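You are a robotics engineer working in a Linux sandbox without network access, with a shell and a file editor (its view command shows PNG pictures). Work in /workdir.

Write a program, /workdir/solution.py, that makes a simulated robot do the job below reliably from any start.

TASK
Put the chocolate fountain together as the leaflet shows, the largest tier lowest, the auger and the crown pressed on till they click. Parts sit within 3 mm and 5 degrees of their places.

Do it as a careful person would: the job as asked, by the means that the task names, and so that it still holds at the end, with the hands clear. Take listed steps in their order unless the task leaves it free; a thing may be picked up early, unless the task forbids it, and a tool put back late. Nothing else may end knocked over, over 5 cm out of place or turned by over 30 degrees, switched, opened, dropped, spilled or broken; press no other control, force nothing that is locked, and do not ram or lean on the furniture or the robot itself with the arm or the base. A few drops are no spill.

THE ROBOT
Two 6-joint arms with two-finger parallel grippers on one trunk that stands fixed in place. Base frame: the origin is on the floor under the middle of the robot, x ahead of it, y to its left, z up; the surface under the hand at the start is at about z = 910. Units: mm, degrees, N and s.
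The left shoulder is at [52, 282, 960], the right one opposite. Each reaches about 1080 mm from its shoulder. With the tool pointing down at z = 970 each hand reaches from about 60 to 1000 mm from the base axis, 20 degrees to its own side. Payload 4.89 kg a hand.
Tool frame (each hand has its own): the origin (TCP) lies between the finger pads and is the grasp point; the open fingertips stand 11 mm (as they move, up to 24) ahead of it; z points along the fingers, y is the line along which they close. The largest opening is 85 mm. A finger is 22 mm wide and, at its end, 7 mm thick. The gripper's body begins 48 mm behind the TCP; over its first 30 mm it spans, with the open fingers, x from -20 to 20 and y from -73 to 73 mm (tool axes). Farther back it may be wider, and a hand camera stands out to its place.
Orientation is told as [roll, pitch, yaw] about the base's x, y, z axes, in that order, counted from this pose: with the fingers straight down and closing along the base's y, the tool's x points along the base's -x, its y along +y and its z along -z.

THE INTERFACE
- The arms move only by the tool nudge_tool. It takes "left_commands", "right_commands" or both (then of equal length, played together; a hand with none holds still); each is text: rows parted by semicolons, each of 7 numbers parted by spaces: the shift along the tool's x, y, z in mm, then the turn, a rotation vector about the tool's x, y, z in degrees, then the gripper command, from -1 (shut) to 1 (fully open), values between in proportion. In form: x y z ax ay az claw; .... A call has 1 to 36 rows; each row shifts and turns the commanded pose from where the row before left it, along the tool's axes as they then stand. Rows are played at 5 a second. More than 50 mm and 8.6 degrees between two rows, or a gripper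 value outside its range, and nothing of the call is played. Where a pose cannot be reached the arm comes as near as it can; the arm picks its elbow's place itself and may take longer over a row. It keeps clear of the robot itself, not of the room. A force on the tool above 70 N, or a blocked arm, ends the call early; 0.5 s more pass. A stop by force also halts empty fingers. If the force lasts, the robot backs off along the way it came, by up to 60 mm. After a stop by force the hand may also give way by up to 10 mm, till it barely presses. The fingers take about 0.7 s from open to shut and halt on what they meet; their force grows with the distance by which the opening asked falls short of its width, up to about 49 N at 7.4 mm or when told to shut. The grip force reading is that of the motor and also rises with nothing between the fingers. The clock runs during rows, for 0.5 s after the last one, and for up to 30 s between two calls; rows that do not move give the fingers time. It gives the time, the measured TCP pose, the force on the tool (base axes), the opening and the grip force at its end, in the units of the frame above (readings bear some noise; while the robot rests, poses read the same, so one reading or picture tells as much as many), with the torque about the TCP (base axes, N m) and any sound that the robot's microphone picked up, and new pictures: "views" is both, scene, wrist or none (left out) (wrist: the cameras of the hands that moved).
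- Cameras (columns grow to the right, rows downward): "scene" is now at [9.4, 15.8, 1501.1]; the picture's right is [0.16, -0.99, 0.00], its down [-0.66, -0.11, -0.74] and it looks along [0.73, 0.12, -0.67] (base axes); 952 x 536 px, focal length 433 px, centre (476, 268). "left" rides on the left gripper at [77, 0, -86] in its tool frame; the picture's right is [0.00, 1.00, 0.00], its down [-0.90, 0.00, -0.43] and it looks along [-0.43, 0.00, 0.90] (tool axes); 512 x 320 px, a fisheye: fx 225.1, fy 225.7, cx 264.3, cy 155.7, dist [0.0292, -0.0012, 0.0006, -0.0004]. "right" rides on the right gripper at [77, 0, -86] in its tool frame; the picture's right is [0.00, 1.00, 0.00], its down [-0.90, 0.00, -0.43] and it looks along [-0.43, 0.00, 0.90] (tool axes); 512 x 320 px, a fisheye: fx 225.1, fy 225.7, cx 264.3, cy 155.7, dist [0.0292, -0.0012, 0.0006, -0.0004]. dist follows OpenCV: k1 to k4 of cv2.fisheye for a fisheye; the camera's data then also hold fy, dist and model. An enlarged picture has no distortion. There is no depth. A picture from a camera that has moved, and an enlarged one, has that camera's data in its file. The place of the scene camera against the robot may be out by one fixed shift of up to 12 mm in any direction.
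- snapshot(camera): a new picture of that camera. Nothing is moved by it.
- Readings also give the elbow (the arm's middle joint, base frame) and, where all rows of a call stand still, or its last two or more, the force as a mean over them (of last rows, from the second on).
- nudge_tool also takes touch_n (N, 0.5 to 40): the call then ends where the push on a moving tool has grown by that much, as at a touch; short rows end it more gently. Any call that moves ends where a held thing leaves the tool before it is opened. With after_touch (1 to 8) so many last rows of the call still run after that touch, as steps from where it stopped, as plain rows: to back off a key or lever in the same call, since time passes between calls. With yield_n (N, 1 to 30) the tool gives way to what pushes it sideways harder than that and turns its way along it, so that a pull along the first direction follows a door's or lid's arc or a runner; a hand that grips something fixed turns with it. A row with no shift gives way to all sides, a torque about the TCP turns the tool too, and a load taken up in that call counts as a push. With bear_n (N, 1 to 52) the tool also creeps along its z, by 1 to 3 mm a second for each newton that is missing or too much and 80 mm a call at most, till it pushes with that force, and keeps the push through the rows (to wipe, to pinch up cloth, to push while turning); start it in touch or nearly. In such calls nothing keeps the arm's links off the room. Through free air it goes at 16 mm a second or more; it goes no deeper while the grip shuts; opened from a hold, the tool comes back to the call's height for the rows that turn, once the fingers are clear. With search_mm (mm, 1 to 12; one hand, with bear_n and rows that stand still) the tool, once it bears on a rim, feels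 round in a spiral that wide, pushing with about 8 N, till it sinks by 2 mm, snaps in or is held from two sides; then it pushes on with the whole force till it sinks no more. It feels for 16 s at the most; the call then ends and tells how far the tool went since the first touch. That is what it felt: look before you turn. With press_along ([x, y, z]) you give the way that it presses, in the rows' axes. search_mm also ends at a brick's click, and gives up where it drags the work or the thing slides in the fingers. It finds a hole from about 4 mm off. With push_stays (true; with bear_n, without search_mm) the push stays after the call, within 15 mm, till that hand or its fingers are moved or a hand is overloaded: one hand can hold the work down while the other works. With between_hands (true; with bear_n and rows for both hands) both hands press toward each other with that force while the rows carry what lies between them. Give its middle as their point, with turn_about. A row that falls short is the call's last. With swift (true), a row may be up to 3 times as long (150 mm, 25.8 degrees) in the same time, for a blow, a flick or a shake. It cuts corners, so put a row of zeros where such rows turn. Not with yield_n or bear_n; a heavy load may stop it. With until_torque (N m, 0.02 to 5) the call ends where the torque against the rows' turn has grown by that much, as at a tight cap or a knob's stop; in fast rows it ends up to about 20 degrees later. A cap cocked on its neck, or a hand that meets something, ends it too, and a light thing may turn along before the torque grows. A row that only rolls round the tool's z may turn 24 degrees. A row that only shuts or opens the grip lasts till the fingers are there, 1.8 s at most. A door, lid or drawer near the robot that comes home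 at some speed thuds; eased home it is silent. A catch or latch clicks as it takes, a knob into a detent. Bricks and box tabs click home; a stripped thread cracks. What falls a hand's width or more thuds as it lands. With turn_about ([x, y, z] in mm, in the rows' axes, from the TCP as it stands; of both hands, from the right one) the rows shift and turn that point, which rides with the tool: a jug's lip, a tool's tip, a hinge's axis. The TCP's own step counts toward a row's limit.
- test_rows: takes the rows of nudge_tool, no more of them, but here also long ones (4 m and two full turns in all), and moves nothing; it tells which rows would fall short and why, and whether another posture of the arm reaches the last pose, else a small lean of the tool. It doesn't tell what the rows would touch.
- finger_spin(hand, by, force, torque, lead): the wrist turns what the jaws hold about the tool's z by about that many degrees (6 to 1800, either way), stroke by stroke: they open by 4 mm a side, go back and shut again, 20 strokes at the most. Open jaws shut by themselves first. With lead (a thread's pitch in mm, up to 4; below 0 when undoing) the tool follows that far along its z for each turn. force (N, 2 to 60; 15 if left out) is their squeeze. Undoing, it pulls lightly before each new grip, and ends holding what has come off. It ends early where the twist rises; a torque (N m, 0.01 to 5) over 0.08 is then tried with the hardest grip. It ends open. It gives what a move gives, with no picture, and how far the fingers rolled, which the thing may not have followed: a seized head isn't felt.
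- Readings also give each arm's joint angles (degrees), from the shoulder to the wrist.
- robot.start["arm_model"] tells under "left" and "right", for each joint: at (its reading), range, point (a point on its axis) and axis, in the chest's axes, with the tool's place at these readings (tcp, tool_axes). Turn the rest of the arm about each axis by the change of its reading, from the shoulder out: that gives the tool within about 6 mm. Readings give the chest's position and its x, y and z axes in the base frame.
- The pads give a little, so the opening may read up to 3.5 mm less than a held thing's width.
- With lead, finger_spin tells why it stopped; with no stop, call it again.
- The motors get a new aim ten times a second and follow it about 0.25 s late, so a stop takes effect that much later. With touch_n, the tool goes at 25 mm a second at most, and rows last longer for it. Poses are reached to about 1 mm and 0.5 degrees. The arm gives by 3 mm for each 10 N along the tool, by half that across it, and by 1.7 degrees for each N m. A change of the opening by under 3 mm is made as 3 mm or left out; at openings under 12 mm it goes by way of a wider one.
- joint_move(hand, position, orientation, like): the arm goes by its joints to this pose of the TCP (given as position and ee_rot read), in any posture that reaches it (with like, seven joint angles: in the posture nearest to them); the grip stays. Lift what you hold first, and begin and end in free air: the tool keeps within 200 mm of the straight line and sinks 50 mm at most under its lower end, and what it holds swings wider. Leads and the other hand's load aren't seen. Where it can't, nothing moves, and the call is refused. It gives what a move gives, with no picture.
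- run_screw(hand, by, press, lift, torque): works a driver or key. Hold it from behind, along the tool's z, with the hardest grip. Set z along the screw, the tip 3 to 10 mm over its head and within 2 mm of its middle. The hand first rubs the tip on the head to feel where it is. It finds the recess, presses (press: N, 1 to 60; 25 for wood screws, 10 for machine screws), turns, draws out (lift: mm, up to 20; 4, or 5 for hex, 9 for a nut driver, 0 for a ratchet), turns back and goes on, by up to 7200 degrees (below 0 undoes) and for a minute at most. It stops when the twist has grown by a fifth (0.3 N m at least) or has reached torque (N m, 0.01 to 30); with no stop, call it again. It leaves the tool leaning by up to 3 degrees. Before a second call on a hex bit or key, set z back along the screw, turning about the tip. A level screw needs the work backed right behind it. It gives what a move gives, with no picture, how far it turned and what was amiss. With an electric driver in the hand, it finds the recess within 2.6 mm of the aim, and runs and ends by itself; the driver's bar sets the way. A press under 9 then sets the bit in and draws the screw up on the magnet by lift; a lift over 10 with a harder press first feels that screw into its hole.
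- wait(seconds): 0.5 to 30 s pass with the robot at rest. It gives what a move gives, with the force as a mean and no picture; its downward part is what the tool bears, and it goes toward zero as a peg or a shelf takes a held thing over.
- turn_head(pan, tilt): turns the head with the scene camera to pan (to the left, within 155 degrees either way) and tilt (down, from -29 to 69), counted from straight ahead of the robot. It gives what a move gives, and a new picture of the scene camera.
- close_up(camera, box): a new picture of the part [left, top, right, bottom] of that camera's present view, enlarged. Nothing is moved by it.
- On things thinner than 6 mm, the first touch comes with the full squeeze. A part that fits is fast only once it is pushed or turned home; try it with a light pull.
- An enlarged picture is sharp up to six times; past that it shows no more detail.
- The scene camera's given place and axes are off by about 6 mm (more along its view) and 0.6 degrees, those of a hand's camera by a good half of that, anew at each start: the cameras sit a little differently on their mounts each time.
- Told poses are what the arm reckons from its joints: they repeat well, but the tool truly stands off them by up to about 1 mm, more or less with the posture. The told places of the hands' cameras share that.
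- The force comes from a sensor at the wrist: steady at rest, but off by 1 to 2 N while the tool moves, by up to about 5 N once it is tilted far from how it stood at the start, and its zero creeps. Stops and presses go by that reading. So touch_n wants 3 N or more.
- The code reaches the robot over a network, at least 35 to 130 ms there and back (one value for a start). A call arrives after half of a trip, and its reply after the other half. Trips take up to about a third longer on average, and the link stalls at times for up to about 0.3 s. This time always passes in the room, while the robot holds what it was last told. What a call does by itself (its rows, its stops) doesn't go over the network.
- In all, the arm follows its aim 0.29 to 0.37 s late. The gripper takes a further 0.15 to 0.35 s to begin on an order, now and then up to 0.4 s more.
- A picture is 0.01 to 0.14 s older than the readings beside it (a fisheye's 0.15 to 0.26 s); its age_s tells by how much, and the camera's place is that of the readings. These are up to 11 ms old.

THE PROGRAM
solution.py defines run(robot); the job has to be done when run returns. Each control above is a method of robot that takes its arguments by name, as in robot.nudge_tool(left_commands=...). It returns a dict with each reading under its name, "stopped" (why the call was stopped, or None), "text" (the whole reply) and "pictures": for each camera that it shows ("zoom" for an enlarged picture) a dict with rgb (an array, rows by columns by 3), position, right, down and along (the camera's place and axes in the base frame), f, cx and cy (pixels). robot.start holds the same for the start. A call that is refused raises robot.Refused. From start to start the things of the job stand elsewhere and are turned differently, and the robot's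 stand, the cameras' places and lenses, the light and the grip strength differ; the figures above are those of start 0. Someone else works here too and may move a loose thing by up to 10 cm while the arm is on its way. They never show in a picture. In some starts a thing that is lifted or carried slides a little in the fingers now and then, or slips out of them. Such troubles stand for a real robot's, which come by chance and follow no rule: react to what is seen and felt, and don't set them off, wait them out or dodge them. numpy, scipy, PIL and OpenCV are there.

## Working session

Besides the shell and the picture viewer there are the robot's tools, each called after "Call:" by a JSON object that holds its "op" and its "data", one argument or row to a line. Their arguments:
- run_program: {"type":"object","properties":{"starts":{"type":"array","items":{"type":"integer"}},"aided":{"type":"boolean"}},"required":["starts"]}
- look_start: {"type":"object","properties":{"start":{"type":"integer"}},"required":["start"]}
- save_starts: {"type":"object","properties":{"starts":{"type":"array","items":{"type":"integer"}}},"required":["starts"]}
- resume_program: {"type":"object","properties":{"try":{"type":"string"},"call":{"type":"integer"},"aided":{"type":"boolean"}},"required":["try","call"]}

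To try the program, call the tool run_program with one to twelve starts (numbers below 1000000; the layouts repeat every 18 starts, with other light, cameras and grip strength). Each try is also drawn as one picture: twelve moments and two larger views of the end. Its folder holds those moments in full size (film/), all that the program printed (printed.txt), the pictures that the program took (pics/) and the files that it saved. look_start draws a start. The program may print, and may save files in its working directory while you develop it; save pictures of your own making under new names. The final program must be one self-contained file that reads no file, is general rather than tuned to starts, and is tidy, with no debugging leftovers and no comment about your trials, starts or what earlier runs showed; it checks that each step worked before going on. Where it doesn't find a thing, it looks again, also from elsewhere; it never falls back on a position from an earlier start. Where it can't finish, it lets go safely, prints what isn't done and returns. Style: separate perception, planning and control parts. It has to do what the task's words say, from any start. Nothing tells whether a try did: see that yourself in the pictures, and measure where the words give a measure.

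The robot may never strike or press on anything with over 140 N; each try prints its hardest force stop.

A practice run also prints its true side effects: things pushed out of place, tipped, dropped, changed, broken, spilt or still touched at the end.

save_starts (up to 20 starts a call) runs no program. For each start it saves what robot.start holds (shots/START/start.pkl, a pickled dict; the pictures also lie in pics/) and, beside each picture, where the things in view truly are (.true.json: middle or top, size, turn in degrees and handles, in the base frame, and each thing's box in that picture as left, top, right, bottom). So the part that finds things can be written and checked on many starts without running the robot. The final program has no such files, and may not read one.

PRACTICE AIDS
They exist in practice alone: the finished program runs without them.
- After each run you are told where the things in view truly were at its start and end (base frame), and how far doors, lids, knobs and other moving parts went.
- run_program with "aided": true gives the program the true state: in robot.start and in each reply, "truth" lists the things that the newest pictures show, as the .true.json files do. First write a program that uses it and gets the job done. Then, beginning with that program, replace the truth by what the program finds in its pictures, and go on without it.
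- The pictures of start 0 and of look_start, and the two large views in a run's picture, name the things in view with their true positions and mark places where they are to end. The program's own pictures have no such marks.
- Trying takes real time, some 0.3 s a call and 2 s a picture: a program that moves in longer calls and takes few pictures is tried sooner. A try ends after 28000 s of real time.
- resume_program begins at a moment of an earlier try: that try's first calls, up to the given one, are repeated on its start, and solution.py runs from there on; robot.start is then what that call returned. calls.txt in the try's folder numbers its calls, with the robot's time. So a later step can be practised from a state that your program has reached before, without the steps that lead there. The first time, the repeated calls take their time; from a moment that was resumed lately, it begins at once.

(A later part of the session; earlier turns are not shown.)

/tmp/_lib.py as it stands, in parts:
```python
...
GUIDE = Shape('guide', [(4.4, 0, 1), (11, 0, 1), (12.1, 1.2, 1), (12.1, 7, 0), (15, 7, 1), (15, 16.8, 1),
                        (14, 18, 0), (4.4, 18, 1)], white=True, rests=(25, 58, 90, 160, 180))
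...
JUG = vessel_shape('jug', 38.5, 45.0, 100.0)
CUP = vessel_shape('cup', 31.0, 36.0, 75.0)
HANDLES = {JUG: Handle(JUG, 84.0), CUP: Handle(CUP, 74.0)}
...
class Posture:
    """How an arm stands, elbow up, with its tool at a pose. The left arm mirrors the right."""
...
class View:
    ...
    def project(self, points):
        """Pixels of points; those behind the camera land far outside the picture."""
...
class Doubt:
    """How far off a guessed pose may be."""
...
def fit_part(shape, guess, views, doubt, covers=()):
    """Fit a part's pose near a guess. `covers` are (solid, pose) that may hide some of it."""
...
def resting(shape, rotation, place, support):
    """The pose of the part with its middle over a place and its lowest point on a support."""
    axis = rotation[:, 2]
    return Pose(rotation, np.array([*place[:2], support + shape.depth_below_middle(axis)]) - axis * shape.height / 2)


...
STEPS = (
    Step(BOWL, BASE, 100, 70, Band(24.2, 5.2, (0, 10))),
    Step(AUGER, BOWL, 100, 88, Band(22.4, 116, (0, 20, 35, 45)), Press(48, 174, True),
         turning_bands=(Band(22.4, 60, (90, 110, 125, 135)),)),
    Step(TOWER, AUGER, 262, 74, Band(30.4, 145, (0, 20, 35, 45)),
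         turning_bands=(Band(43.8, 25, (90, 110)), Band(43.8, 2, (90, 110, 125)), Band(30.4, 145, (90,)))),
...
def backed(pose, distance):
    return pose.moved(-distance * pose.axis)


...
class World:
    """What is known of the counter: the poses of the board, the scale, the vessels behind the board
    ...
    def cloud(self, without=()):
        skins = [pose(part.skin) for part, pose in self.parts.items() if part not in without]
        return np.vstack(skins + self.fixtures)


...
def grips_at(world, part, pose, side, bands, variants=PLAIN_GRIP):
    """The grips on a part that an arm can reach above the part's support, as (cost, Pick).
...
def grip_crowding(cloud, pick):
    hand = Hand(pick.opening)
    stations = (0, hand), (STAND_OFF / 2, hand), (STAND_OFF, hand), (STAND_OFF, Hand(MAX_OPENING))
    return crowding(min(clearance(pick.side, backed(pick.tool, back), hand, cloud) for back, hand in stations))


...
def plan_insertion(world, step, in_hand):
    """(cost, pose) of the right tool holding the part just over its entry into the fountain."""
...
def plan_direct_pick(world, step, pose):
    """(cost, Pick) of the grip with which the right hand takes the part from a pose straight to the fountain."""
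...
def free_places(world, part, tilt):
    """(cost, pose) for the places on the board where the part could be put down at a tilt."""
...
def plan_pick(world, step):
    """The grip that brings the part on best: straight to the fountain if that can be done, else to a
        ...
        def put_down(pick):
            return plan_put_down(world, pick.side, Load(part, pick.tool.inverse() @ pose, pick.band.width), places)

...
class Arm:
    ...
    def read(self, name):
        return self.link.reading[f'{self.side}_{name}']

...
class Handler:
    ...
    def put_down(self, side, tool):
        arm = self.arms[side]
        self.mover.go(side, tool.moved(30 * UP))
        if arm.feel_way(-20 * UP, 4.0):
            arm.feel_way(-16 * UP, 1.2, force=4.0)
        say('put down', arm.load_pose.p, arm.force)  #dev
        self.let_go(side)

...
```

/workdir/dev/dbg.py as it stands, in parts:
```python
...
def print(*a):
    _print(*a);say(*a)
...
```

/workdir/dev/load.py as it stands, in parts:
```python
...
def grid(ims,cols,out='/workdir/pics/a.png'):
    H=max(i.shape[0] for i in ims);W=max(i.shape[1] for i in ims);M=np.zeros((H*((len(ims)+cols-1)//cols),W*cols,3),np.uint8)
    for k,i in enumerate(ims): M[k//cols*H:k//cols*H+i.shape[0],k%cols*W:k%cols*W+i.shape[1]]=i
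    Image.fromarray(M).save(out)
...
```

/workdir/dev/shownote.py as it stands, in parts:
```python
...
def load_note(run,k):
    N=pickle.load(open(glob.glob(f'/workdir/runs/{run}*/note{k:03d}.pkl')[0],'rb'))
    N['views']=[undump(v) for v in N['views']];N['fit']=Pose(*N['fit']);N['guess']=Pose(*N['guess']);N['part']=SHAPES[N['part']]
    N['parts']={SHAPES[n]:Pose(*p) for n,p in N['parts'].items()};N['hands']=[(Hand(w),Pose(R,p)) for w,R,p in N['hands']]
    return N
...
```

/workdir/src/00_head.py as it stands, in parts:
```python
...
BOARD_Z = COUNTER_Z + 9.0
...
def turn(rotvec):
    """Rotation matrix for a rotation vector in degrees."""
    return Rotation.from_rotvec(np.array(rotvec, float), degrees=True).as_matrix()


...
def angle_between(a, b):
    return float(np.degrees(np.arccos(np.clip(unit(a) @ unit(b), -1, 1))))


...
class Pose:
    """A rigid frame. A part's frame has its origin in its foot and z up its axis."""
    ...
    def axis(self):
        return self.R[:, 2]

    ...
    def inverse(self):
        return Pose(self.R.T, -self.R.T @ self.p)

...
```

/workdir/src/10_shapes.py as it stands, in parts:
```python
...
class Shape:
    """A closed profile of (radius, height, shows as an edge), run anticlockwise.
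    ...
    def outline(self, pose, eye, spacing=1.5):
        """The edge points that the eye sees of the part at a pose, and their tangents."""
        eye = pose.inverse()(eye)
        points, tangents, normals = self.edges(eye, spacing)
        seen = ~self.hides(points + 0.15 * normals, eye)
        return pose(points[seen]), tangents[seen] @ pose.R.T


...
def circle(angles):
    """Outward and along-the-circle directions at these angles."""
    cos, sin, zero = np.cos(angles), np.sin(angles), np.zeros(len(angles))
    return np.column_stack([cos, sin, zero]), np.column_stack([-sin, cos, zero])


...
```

```bash
cd /workdir; sed -n '/== guide/,/attempt 2: the crown/p' runs/026_start321/log.txt | grep -vE "shifts|own|->" | cut -c1-160; grep survey runs/026_start321/log.txt; cat dev/shownote.py
```

```text
[210] == guide
[215] #34 confirm guide [635.39 220.04 923.65] d [-22.37  -0.46   0.98] tilt 89.41 m 0.47 [0.55 0.36]
[219] #35 confirm guide [634.12 219.1  925.13] d [-1.26 -0.94  1.48] tilt 88.83 m 0.49 [0.47 0.46]
[224] gripped left 28.30 37.80 [ 0.7 -0.3  0.7] [-0.66  0.5   0.78]
[234] #36 confirm guide [ 476.06 -115.2   934.75] d [ 0.79 -1.06 -0.02] tilt 89.08 m 0.52 [0.57 0.  ]
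[239] gripped left 28.80 37.70 [-0.3  0.5  0.8] [ 0.76 -0.4   0.02]
[249] #37 confirm guide [ 475.35 -111.58  932.84] d [-0.34  1.21 -1.82] tilt 89.70 m 0.36 [0.59 0.11]
[254] gripped left 28.30 37.70 [ 0.2 -0.3  0.7] [-0.52  0.15  0.35]
[264] #38 confirm guide [ 477.46 -114.03  934.76] d [ 0.1  -1.05  1.98] tilt 89.11 m 0.52 [0.58 0.  ]
[269] gripped left 28.80 37.60 [0.  0.4 0.7] [ 0.48 -0.61  0.31]
[278] #39 confirm guide [ 475.29 -113.65  934.75] d [-0.23 -0.75  0.07] tilt 89.08 m 0.53 [0.59 0.  ]
[283] gripped left 28.30 37.70 [-0.4  0.3  0.8] [-0.06  0.68  0.32]
[289] guide, attempt 1: the guide could not be turned upright
[297] fountain [ 3.09 -1.42 -1.02] 0.32
[297] places [array([ 486., -116.,  933.]), array([693., -77., 937.]), array([716., -80., 920.])]
[300] #40 confirm guide [ 493.3  -118.58  924.28] d [ 1.61 -0.57 -1.76] tilt 41.18 m 0.29 [0.15 0.41]
[303] #41 confirm guide [ 493.18 -118.59  924.11] d [-0.11 -0.01 -0.17] tilt 40.62 m 0.28 [0.15 0.41]
[306] #42 confirm guide [ 494.71 -118.94  923.15] d [ 1.53 -0.35 -0.96] tilt 43.25 m 0.46 [0.45 0.29]
[311] gripped right 30.00 37.90 [-0.5  0.8  1.4] [ 0.11 -0.17 -0.09]
[318] #43 mate tower [ 500.01 -343.61  984.  ] d [-1.64  0.39  0.  ] tilt 0.00 m 0.41 []
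[318] #44 held guide [ 497.95 -341.61 1201.28] d [-3.43  1.8   4.35] tilt 2.40 m 0.25 []
[319] corrected [  2.07  -2.   -19.28] 2.40 left [ 0.37 -0.12 -0.24] 0.02
[322] #45 mate tower [ 500.03 -343.53  984.  ] d [0.02 0.08 0.  ] tilt 0.00 m 0.48 []
[322] #46 held guide [ 496.02 -341.72 1182.71] d [-3.63  1.77  0.47] tilt 4.17 m 0.25 []
[322] guide, attempt 2: the guide is not seen in the hand
[335] fountain [ 4.71 -1.87 -1.  ] 0.32
[339] #47 see guide [ 498.77 -343.49 1158.25] d [-5.97  1.91  1.25] tilt 0.20 m 0.40 []
[339] on fountain [-5.97  1.91  1.25]
[344] #48 confirm guide [ 502.29 -345.51 1157.95] d [ 3.52 -2.02 -0.3 ] tilt 0.05 m 0.51 [0.49 0.46]
[349] gripped right 28.30 37.70 [-0.1  0.3  5. ] [-0.12  0.12  2.5 ]
[355] #49 mate tower [ 500.66 -343.72  984.  ] d [-4.08  1.68  0.  ] tilt 0.00 m 0.40 []
[355] #50 held guide [ 501.38 -343.69 1198.82] d [-3.58  1.84  1.97] tilt 0.79 m 0.36 []
[356] corrected [ -0.73  -0.03 -16.82] 0.79 left [ 0.13 -0.04 -0.56] 0.35
[357] lower 240 False [ -0.63   0.24 249.66] [-0.2  1.1  1.5]
[363] #51 see guide [ 500.23 -343.21 1158.17] d [-0.42  0.5  -1.83] tilt 0.13 m 0.53 []
[363] on fountain [-0.42  0.5   1.17]
[367] touched [0.04 0.42 5.89]
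[368] pressed [ 500.3 -343.1 1205.8] [-0.3 -0.6 49.7] None None
[369] eased [ 500.6 -343.5 1206. ] [0.1 0.6 2.9]
[375] #52 see guide [ 500.21 -343.58 1158.06] d [-0.45  0.14  0.06] tilt 0.25 m 0.51 []
[375] on fountain [-0.45  0.14  1.06]
[384] gripped right 53.50 38.10 [ 0.1 -0.1  1.3] [ 0.5  -0.03 -0.08]
[390] #54 mate small tier [ 501.44 -343.56 1110.4 ] d [0.79 0.16 0.  ] tilt 0.00 m 0.67 []
[391] corrected [  3.61  -1.81 -16.11] 0.32 left [-0.49  0.59 -0.83] 0.34
[394] #56 mate small tier [ 501.3  -343.51 1110.4 ] d [-0.15  0.05  0.  ] tilt 0.00 m 0.66 []
[395] corrected [-0.6   0.38 -0.44] 0.34 left [ 0.57 -0.57  0.66] 0.23
[396] lower 243 False [  0.53   0.21 249.13] [-0.6  0.9  1.9]
[397] pressed [ 502.4 -344.5 1196.2] [ 1.   0.2 19.1] None None
[398] eased [ 502.1 -345.1 1196.3] [0.4 1.2 6. ]
[403] on fountain [-0.86 -0.1   7.32]
[407] touched [-0.4  -0.09 -0.44]
[408] pressed [ 500.4 -342.9 1208.4] [-0.8 -0.4 49.4] None None
[409] eased [ 500.8 -343.2 1209.1] [-0.3  0.4  5.5]
[415] on fountain [-1.16  0.17  7.3 ]
[419] touched [ 0.4  -0.49 -0.32]
[420] pressed [ 501.2 -343.7 1208.3] [-1.  -0.1 49.2] None None
[421] eased [ 501.7 -343.6 1208.8] [-0.3  0.4  5.6]
[427] on fountain [-1.12  0.14  7.24]
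[437] fountain [ 3.51 -1.93 -1.03] 0.32
[441] on fountain [-4.56  1.96  7.34]
[450] gripped right 51.70 38.00 [-0.1  1.2  0.4] [-0.25 -0.04 -0.09]
[456] #63 mate small tier [ 501.12 -343.41 1110.4 ] d [-3.69  2.02  0.  ] tilt 0.00 m 0.66 []
[457] corrected [ -0.81   0.22 -15.56] 0.39 left [ 0.1   0.04 -0.07] 0.18
[458] lower 243 False [ -0.6   -0.04 249.17] [-0.5  1.3  1.3]
[459] pressed [ 503.7 -345.1 1194. ] [-1.2  0.7 18.8] None None
[460] eased [ 503.9 -345.1 1194.1] [0.1 0.9 3.8]
[466] on fountain [-0.96  0.12  7.35]
[470] touched [-0.52 -0.29 -0.47]
[471] pressed [ 500.3 -343.5 1208.3] [-3.8  2.  49.6] None None
[472] eased [ 500.5 -343.5 1208.8] [0.  0.7 5.1]
[478] on fountain [-1.   -0.06  7.26]
[482] touched [ 0.08 -0.19 -0.69]
[483] pressed [ 500.9 -343.2 1208.2] [-1.2  1.9 48.9] None None
[484] eased [ 501.2 -343.5 1208.8] [0.  0.4 5.5]
[490] on fountain [-0.82  0.25  7.28]
 survey 0.43 [521.  48. 919.] base [ 502. -345.  960.] t0 bowl [ 523. -148.  942.] t0 auger [ 589.  107. 1006.] t0 tower [ 589.   53. 1010.] t0 large tier [482.  23. 934.] t0 medium tier [471. 163. 935.] t0 small tier [471. 327. 935.] t1 crown [599. 323. 939.] t0 guide [649. 220. 923.] t85
exec(open('/workdir/dev/load.py').read())
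def load_note(run,k):
    N=pickle.load(open(glob.glob(f'/workdir/runs/{run}*/note{k:03d}.pkl')[0],'rb'))
    N['views']=[undump(v) for v in N['views']];N['fit']=Pose(*N['fit']);N['guess']=Pose(*N['guess']);N['part']=SHAPES[N['part']]
    N['parts']={SHAPES[n]:Pose(*p) for n,p in N['parts'].items()};N['hands']=[(Hand(w),Pose(R,p)) for w,R,p in N['hands']]
    return N
if __name__=='__main__':
    ims=[];plain='-p' in sys.argv;full='-f' in sys.argv
    for k in [int(a) for a in sys.argv[2:] if a[0]!='-']:
        N=load_note(sys.argv[1],k)
        for v in N['views']:
            if plain:
                h=v.rgb.shape[0];x=(v.rgb.shape[1]-h)//2;ims.append(cv2.resize(v.rgb[:,x:x+h],(420,420),interpolation=cv2.INTER_AREA))
            elif full:
                im=overlay(v,[(N['part'],N['fit'])],crop=False);h=v.rgb.shape[0];x=(v.rgb.shape[1]-h)//2;ims.append(cv2.resize(im[:,x:x+h],(420,420),interpolation=cv2.INTER_AREA))
            else: ims.append(overlay(v,[(N['part'],N['fit'])],S=2,size=420))
    grid(ims,3)
```

```bash
cd /workdir; python3 dev/shownote.py 026_start321 34 35 36 37 40 42 44 48 52 -p; python3 -c "
from PIL import Image
i=Image.open('pics/a.png');print(i.size)
import numpy as np
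a=np.array(i);t=[a[r*420:(r+1)*420,c*420:(c+1)*420] for r in range(a.shape[0]//420) for c in range(3)]
import cv2
t=[cv2.resize(x,(300,300),interpolation=cv2.INTER_AREA) for x in t]
while len(t)%6: t.append(t[0]*0)
Image.fromarray(np.vstack([np.hstack(t[k:k+6]) for k in range(0,len(t),6)])).save('pics/a.png')"
```

```text
(1260, 2940)
```

View /workdir/pics/a.png

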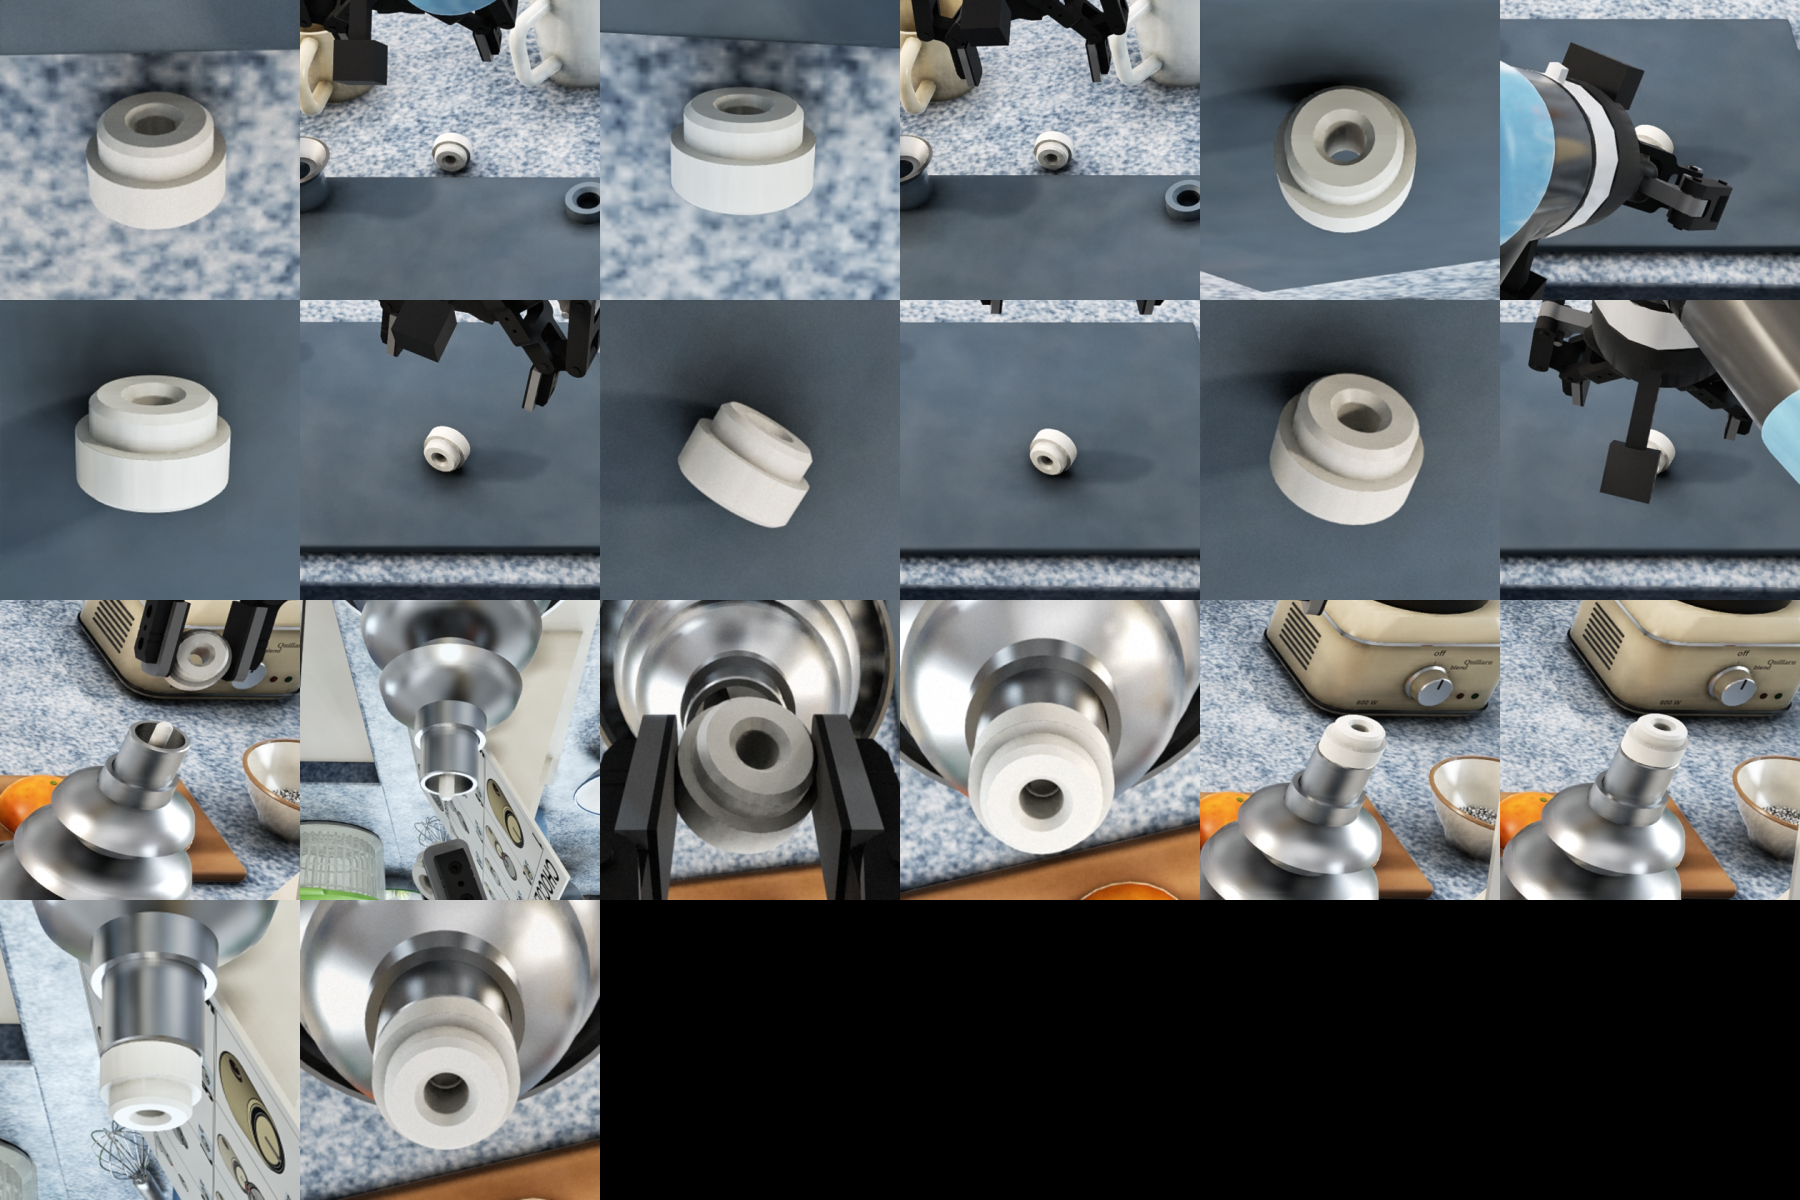

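```bash
cd /workdir; cat > dev/g1.py <<'E'
exec(open('/workdir/dev/shownote.py').read().split("if __name__")[0])
def world_of(N,board,seated):
    J=Pose(turn([0,0,150]),np.array([780,130,910.]));C=Pose(turn([0,0,180]),np.array([750,340,910.]))
    parts=dict(N['parts']);parts[N['part']]=N['fit']
    w=World(board,Pose(np.eye(3),np.array([796,-79,928.])),{JUG:J,HANDLES[JUG]:J,CUP:C,HANDLES[CUP]:C},parts)
    w.seated+=[s.part for s in STEPS[:seated]];return w
def tell(w,step,p):
    if not p: return print('  none')
    pose=w.parts[step.part];loc=pose.inverse()@p.tool
    put=None if p.put_down is None else p.put_down@loc.inverse()
    print('  ',p.side,p.band.width,p.band.low,'open',p.opening,'lean %.0f roll %.0f'%(angle_between(p.tool.axis,-pose.axis),np.degrees(np.arcsin(p.tool.R[2,1]))),'tool',p.tool.axis,'put',put and (put.p,put.axis))
if __name__=='__main__':
  B=Pose(turn([0,0,1]),np.array([521,48,919.]))
  for k in (34,35,36,37,38,39):
    N=load_note('026_start321',k);w=world_of(N,B,6);print(k,N['guess'].p,N['guess'].axis,'->',N['fit'].p,N['fit'].axis)
    t=time.time();tell(w,STEPS[6],plan_pick(w,STEPS[6]));print('   t',time.time()-t)
    w.parts[GUIDE]=N['guess'];tell(w,STEPS[6],plan_pick(w,STEPS[6]))
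E
python3 dev/g1.py; python3 dev/shownote.py 026_start321 40 41 42 44
```

```text
34 [657.76 220.5  922.68] [-1.   -0.05  0.09] -> [635.39 220.04 923.65] [1.   0.06 0.01]
   left 30.0 1 open 46.0 lean 90 roll 0 tool [ 0.01  0.   -1.  ] put (array([ 476.09, -113.17,  934.  ]), array([ 0.87, -0.5 ,  0.  ]))
   t 2.411320209503174
   left 30.0 4 open 46.0 lean 45 roll -0 tool [ 0.64  0.03 -0.77] put (array([480.4,  82.3, 919. ]), array([-0.,  0.,  1.]))
35 [635.39 220.04 923.65] [1.   0.06 0.01] -> [634.12 219.1  925.13] [1.   0.04 0.02]
   left 30.0 1 open 46.0 lean 90 roll -0 tool [ 0.02  0.   -1.  ] put (array([ 476.09, -113.17,  934.  ]), array([ 0.87, -0.5 ,  0.  ]))
   t 2.5249550342559814
   left 30.0 1 open 46.0 lean 90 roll 0 tool [ 0.01  0.   -1.  ] put (array([ 476.09, -113.17,  934.  ]), array([ 0.87, -0.5 ,  0.  ]))
36 [ 475.27 -114.13  934.77] [ 0.86 -0.51 -0.01] -> [ 476.06 -115.2   934.75] [ 0.87 -0.49  0.02]
   left 30.0 1 open 46.0 lean 90 roll 0 tool [ 0.01 -0.01 -1.  ] put (array([ 476.09, -113.17,  934.  ]), array([ 0.87, -0.5 ,  0.  ]))
   t 2.774325370788574
   left 30.0 -15 open 46.0 lean 135 roll 0 tool [ 0.6  -0.36 -0.71] put (array([ 476.09, -113.17,  934.  ]), array([ 0.87, -0.5 ,  0.  ]))
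37 [ 475.69 -112.79  934.66] [ 0.87 -0.5   0.02] -> [ 475.35 -111.58  932.84] [ 0.86 -0.51  0.01]
   left 30.0 -15 open 46.0 lean 135 roll 0 tool [ 0.61 -0.36 -0.7 ] put (array([ 476.09, -113.17,  934.  ]), array([ 0.87, -0.5 ,  0.  ]))
   t 2.5786943435668945
   left 30.0 1 open 46.0 lean 90 roll 0 tool [ 0.02 -0.01 -1.  ] put (array([ 476.09, -113.17,  934.  ]), array([ 0.87, -0.5 ,  0.  ]))
38 [ 477.36 -112.98  932.78] [ 0.86 -0.51  0.  ] -> [ 477.46 -114.03  934.76] [ 0.86 -0.51  0.02]
   left 30.0 1 open 46.0 lean 90 roll -0 tool [ 0.01 -0.01 -1.  ] put (array([ 476.09, -113.17,  934.  ]), array([ 0.87, -0.5 ,  0.  ]))
   t 2.783778190612793
   left 30.0 -15 open 46.0 lean 135 roll 0 tool [ 0.61 -0.36 -0.71] put (array([ 476.09, -113.17,  934.  ]), array([ 0.87, -0.5 ,  0.  ]))
39 [ 475.52 -112.9   934.68] [ 0.86 -0.5   0.01] -> [ 475.29 -113.65  934.75] [ 0.86 -0.51  0.02]
   left 30.0 1 open 46.0 lean 90 roll -0 tool [ 0.01 -0.01 -1.  ] put (array([ 476.09, -113.17,  934.  ]), array([ 0.87, -0.5 ,  0.  ]))
   t 2.8469533920288086
   left 30.0 -15 open 46.0 lean 135 roll -0 tool [ 0.61 -0.36 -0.7 ] put (array([ 476.09, -113.17,  934.  ]), array([ 0.87, -0.5 ,  0.  ]))
```

View /workdir/pics/a.png

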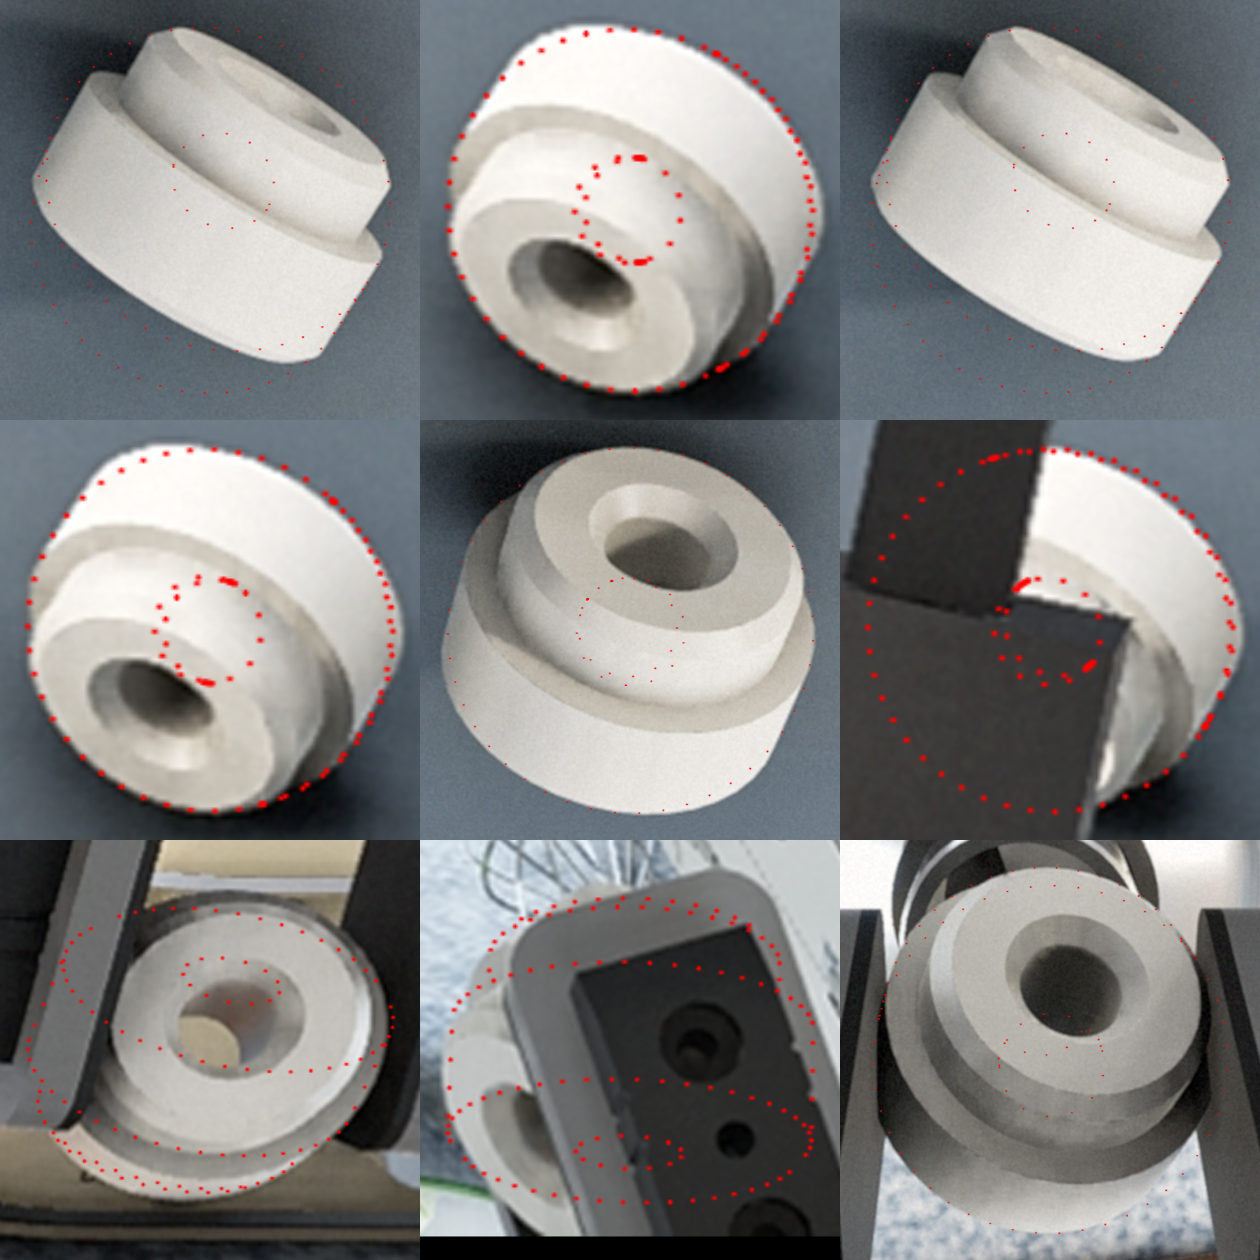

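```bash
cd /workdir; sed -n '/== guide/,/== crown/p' runs/021_start213/log.txt | grep -E "confirm|gripped|put down|attempt" | cut -c1-150; cat > dev/g2.py <<'E'
exec(open('/workdir/dev/g1.py').read().split("if __name__=='__main__':\n  B")[0])
B=Pose(turn([0,0,1]),np.array([521,48,919.]))
N=load_note('026_start321',36);w=world_of(N,B,6);step=STEPS[6]
print({s.name:p.p.round() for s,p in w.parts.items()})
for tilt in (88,89,90,91,92):
  for hd in (-30,):
    pose=resting(GUIDE,turn([0,0,hd])@turn([0,tilt,0]),[484,-118],BOARD_Z)
    O=grips_at(w,GUIDE,pose,'right',[step.band]);cloud=w.cloud(without=[GUIDE])
    print(tilt,hd,[(round(c,1),p.tool.axis,round(grip_crowding(cloud,p),1),round(plan_insertion(w,step,p.tool.inverse()@pose)[0],1)) for c,p in O])
    for c,p in O:
        P=Posture('right',p.tool);Q=Posture('right',backed(p.tool,70));print('     ',round(P.stretch),round(P.roll),round(P.wrist_bend),P.joints[3:,2].min().round(),round(Q.stretch),round(Q.roll),round(Q.wrist_bend))
places=free_places(w,GUIDE,90)
R=sorted([(c+plan_direct_pick(w,step,p)[0],tuple(p.p.round()),round(np.degrees(np.arctan2(p.axis[1],p.axis[0])))) for c,p in places])
print(len(R),sum(r[0]<np.inf for r in R));print(*R[:40:3],sep='\n')
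E
python3 dev/g2.py
```

```text
{'base': array([ 502., -344.,  910.]), 'bowl': array([ 502., -344.,  980.]), 'auger': array([ 502., -344.,  998.]), 'tower': array([ 502., -344.,  984.]), 'large tier': array([ 502., -344., 1040.]), 'medium tier': array([ 502., -344., 1076.]), 'small tier': array([ 502., -344., 1110.]), 'crown': array([599., 323., 920.]), 'guide': array([ 476., -115.,  935.])}
88 -30 []
89 -30 []
90 -30 []
91 -30 []
92 -30 []
195 0
(inf, (np.float64(471.0), np.float64(82.0), np.float64(934.0)), 0)
(inf, (np.float64(473.0), np.float64(28.0), np.float64(934.0)), 30)
(inf, (np.float64(473.0), np.float64(87.0), np.float64(934.0)), -30)
(inf, (np.float64(474.0), np.float64(-13.0), np.float64(934.0)), -30)
(inf, (np.float64(475.0), np.float64(-63.0), np.float64(934.0)), -30)
(inf, (np.float64(476.0), np.float64(-113.0), np.float64(934.0)), -30)
(inf, (np.float64(477.0), np.float64(-172.0), np.float64(934.0)), 30)
(inf, (np.float64(477.0), np.float64(40.0), np.float64(934.0)), -60)
(inf, (np.float64(479.0), np.float64(-125.0), np.float64(934.0)), 60)
(inf, (np.float64(479.0), np.float64(-60.0), np.float64(934.0)), -60)
(inf, (np.float64(480.0), np.float64(73.0), np.float64(934.0)), 90)
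(inf, (np.float64(481.0), np.float64(41.0), np.float64(934.0)), -90)
(inf, (np.float64(483.0), np.float64(-77.0), np.float64(934.0)), 90)
(inf, (np.float64(484.0), np.float64(-109.0), np.float64(934.0)), -90)sed: can't read runs/021_start213/log.txt: No such file or directory
```

```bash
cd /workdir; grep -nE "^\[(31[0-9]|32[0-9]|33[0-9])\]" runs/026_start321/log.txt | cut -c1-170; sed -n 318,332p runs/026_start321/calls.txt | cut -c1-220; python3 dev/shownote.py 026_start321 46 47 -p
```

```text
159:[311] gripped right 30.00 37.90 [-0.5  0.8  1.4] [ 0.11 -0.17 -0.09]
160:[318]    own scene [ 0.16 -0.05 -0.12] 0.41 left [-0.04 -0.52 -0.22] 0.37 right [-3.18  0.01 -0.26] 0.47
161:[318] #43 mate tower [ 500.01 -343.61  984.  ] d [-1.64  0.39  0.  ] tilt 0.00 m 0.41 []
162:[318] shifts [-4.5   2.25  0.62] [ 0.24  5.1  -0.25] [-3.15  2.22  1.5 ]
163:[318]    own scene [-0.01 -0.42  0.53] 0.20 left [ 4.66  0.33 -1.04] 0.18 right [-0.11  0.09  0.38] 0.35
164:[318] #44 held guide [ 497.95 -341.61 1201.28] d [-3.43  1.8   4.35] tilt 2.40 m 0.25 []
165:[319] corrected [  2.07  -2.   -19.28] 2.40 left [ 0.37 -0.12 -0.24] 0.02
166:[322]    own scene [ 0.13 -0.16 -0.12] 0.44 left [-0.23 -0.49 -0.27] 0.35 right [0.05 0.05 0.48] 0.48
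167:[322] #45 mate tower [ 500.03 -343.53  984.  ] d [0.02 0.08 0.  ] tilt 0.00 m 0.48 []
168:[322] shifts [-4.66  2.42  0.81] [0.44 5.6  0.1 ] [-3.23  2.19  1.1 ]
169:[322]    own scene [0.97 1.04 0.1 ] 0.22 left [ 1.04  0.38 -0.85] 0.19 right [-3.97  2.07 -0.82] 0.35
170:[322] #46 held guide [ 496.02 -341.72 1182.71] d [-3.63  1.77  0.47] tilt 4.17 m 0.25 []
171:[322] guide, attempt 2: the guide is not seen in the hand
172:[335] fountain [ 4.71 -1.87 -1.  ] 0.32
173:[339]    own scene [-0.02 -0.02 -0.01] 0.43 left [-2.92 -0.42  0.72] 0.34 right [-1.25  3.23  0.71] 0.40
174:[339] #47 see guide [ 498.77 -343.49 1158.25] d [-5.97  1.91  1.25] tilt 0.20 m 0.40 []
175:[339] on fountain [-5.97  1.91  1.25]
318 666.3 s close_up
319 670.0 s nudge_tool
320 670.1 s close_up
321 670.2 s close_up
322 670.3 s close_up
323 673.9 s nudge_tool
324 675.4 s nudge_tool
325 680.1 s nudge_tool
326 682.5 s nudge_tool
327 684.0 s nudge_tool
328 686.5 s nudge_tool
329 689.0 s nudge_tool
330 689.0 s close_up
331 689.1 s close_up
332 689.2 s close_up
```

View /workdir/pics/a.png

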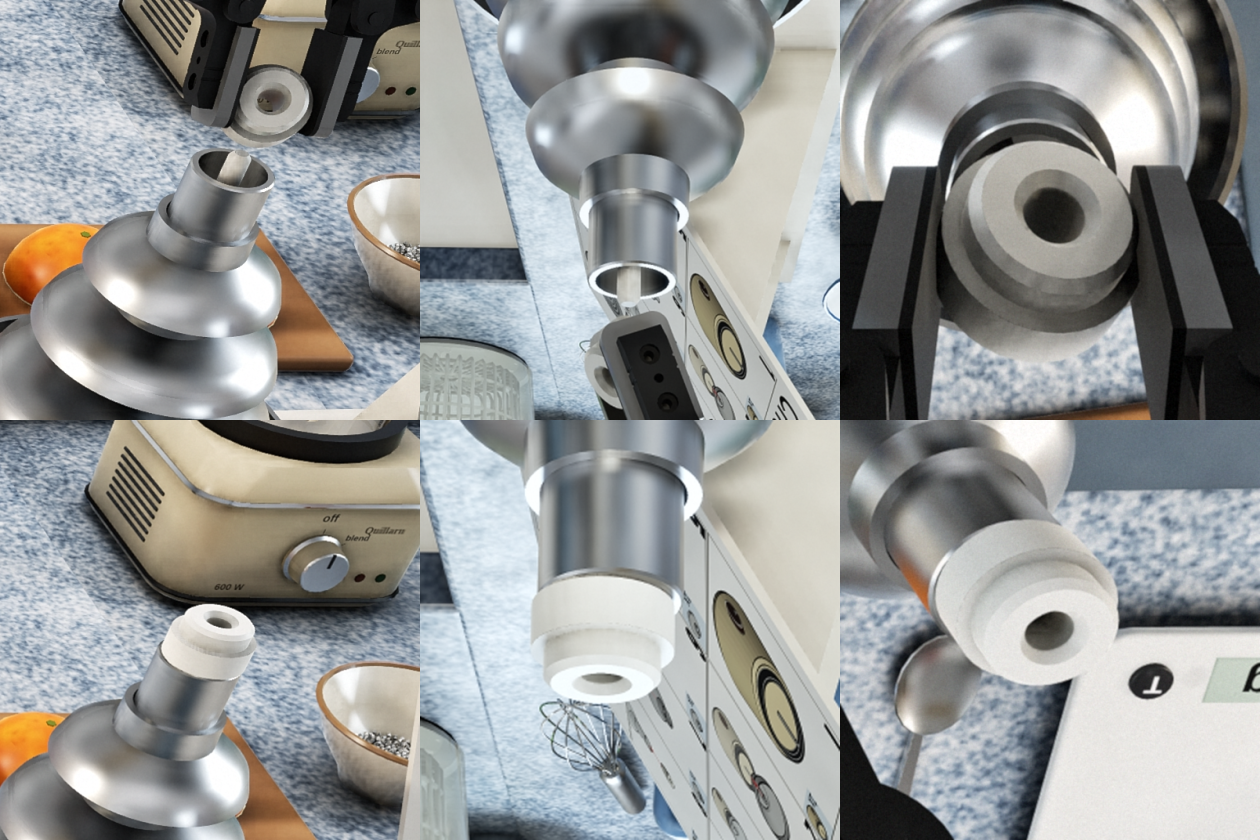

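```bash
cd /workdir; python3 - <<'E'
f='src/10_shapes.py';s=open(f).read()
a='''GUIDE = Shape('guide', [(4.4, 0, 1), (11, 0, 1), (12.1, 1.2, 1), (12.1, 7, 0), (15, 7, 1), (15, 16.8, 1),
                        (14, 18, 0), (4.4, 18, 1)], white=True, rests=(25, 58, 90, 160, 180))'''
assert a in s
E
nproc; cat > dev/g3.py <<'E'
exec(open('/workdir/dev/shownote.py').read().split("if __name__")[0])
G2=Shape('guide', [(6.1,0,1), (10.8, 0, 1), (12.1, 1.3, 1), (12.1, 7, 0), (15, 7, 1), (15, 16.8, 1),
                        (14, 18, 0), (4.4, 18, 1),(4.4,2.2,1)], white=True, rests=(25, 58, 90, 160, 180))
ims=[]
for run,k in (('026_start321',34),('026_start321',36),('026_start321',37),('026_start306',None),('026_start317',None),('026_start310',None)):
    if k is None:
        k=[int(l.split('#')[1].split()[0]) for l in open(f'runs/{run}/log.txt') if 'confirm guide' in l][-1]
    N=load_note(run,k);v=N['views'][0]
    for S in (GUIDE,G2):
        f=fit_part(S,N['fit'],[v],Doubt(1,1,3));print(run,k,round(f.match,2),f.pose.tilt)
    im=cv2.resize(v.rgb,None,fx=2,fy=2,interpolation=cv2.INTER_CUBIC)
    P,T=G2.outline(f.pose,v.pose.p,0.7);u=(v.project(P)+.5)*2-.5
    for x,y in u: cv2.circle(im,(int(x*16),int(y*16)),20,(255,0,0),-1,cv2.LINE_AA,4)
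    c=u.mean(0).astype(int);h=int((u.max(0)-u.min(0)).max()*.62)
    ims.append(cv2.resize(im[max(c[1]-h,0):c[1]+h,max(c[0]-h,0):c[0]+h],(480,480),interpolation=cv2.INTER_AREA))
grid(ims,3)
E
python3 dev/g3.py
```

```text
2
026_start321 34 0.61 89.42779933670396
026_start321 34 0.75 90.07365768856953
026_start321 36 0.57 89.08403259718092
026_start321 36 0.7 89.63262833245089
026_start321 37 0.59 89.77803425800028
026_start321 37 0.69 90.10329252227406
026_start306 29 0.78 25.976946358596024
026_start306 29 0.79 26.030822794696288
026_start317 28 0.79 0.6049965465318292
026_start317 28 0.78 0.606895458200715
026_start310 33 0.82 0.2763609009331419
026_start310 33 0.82 0.3218864725531111
```

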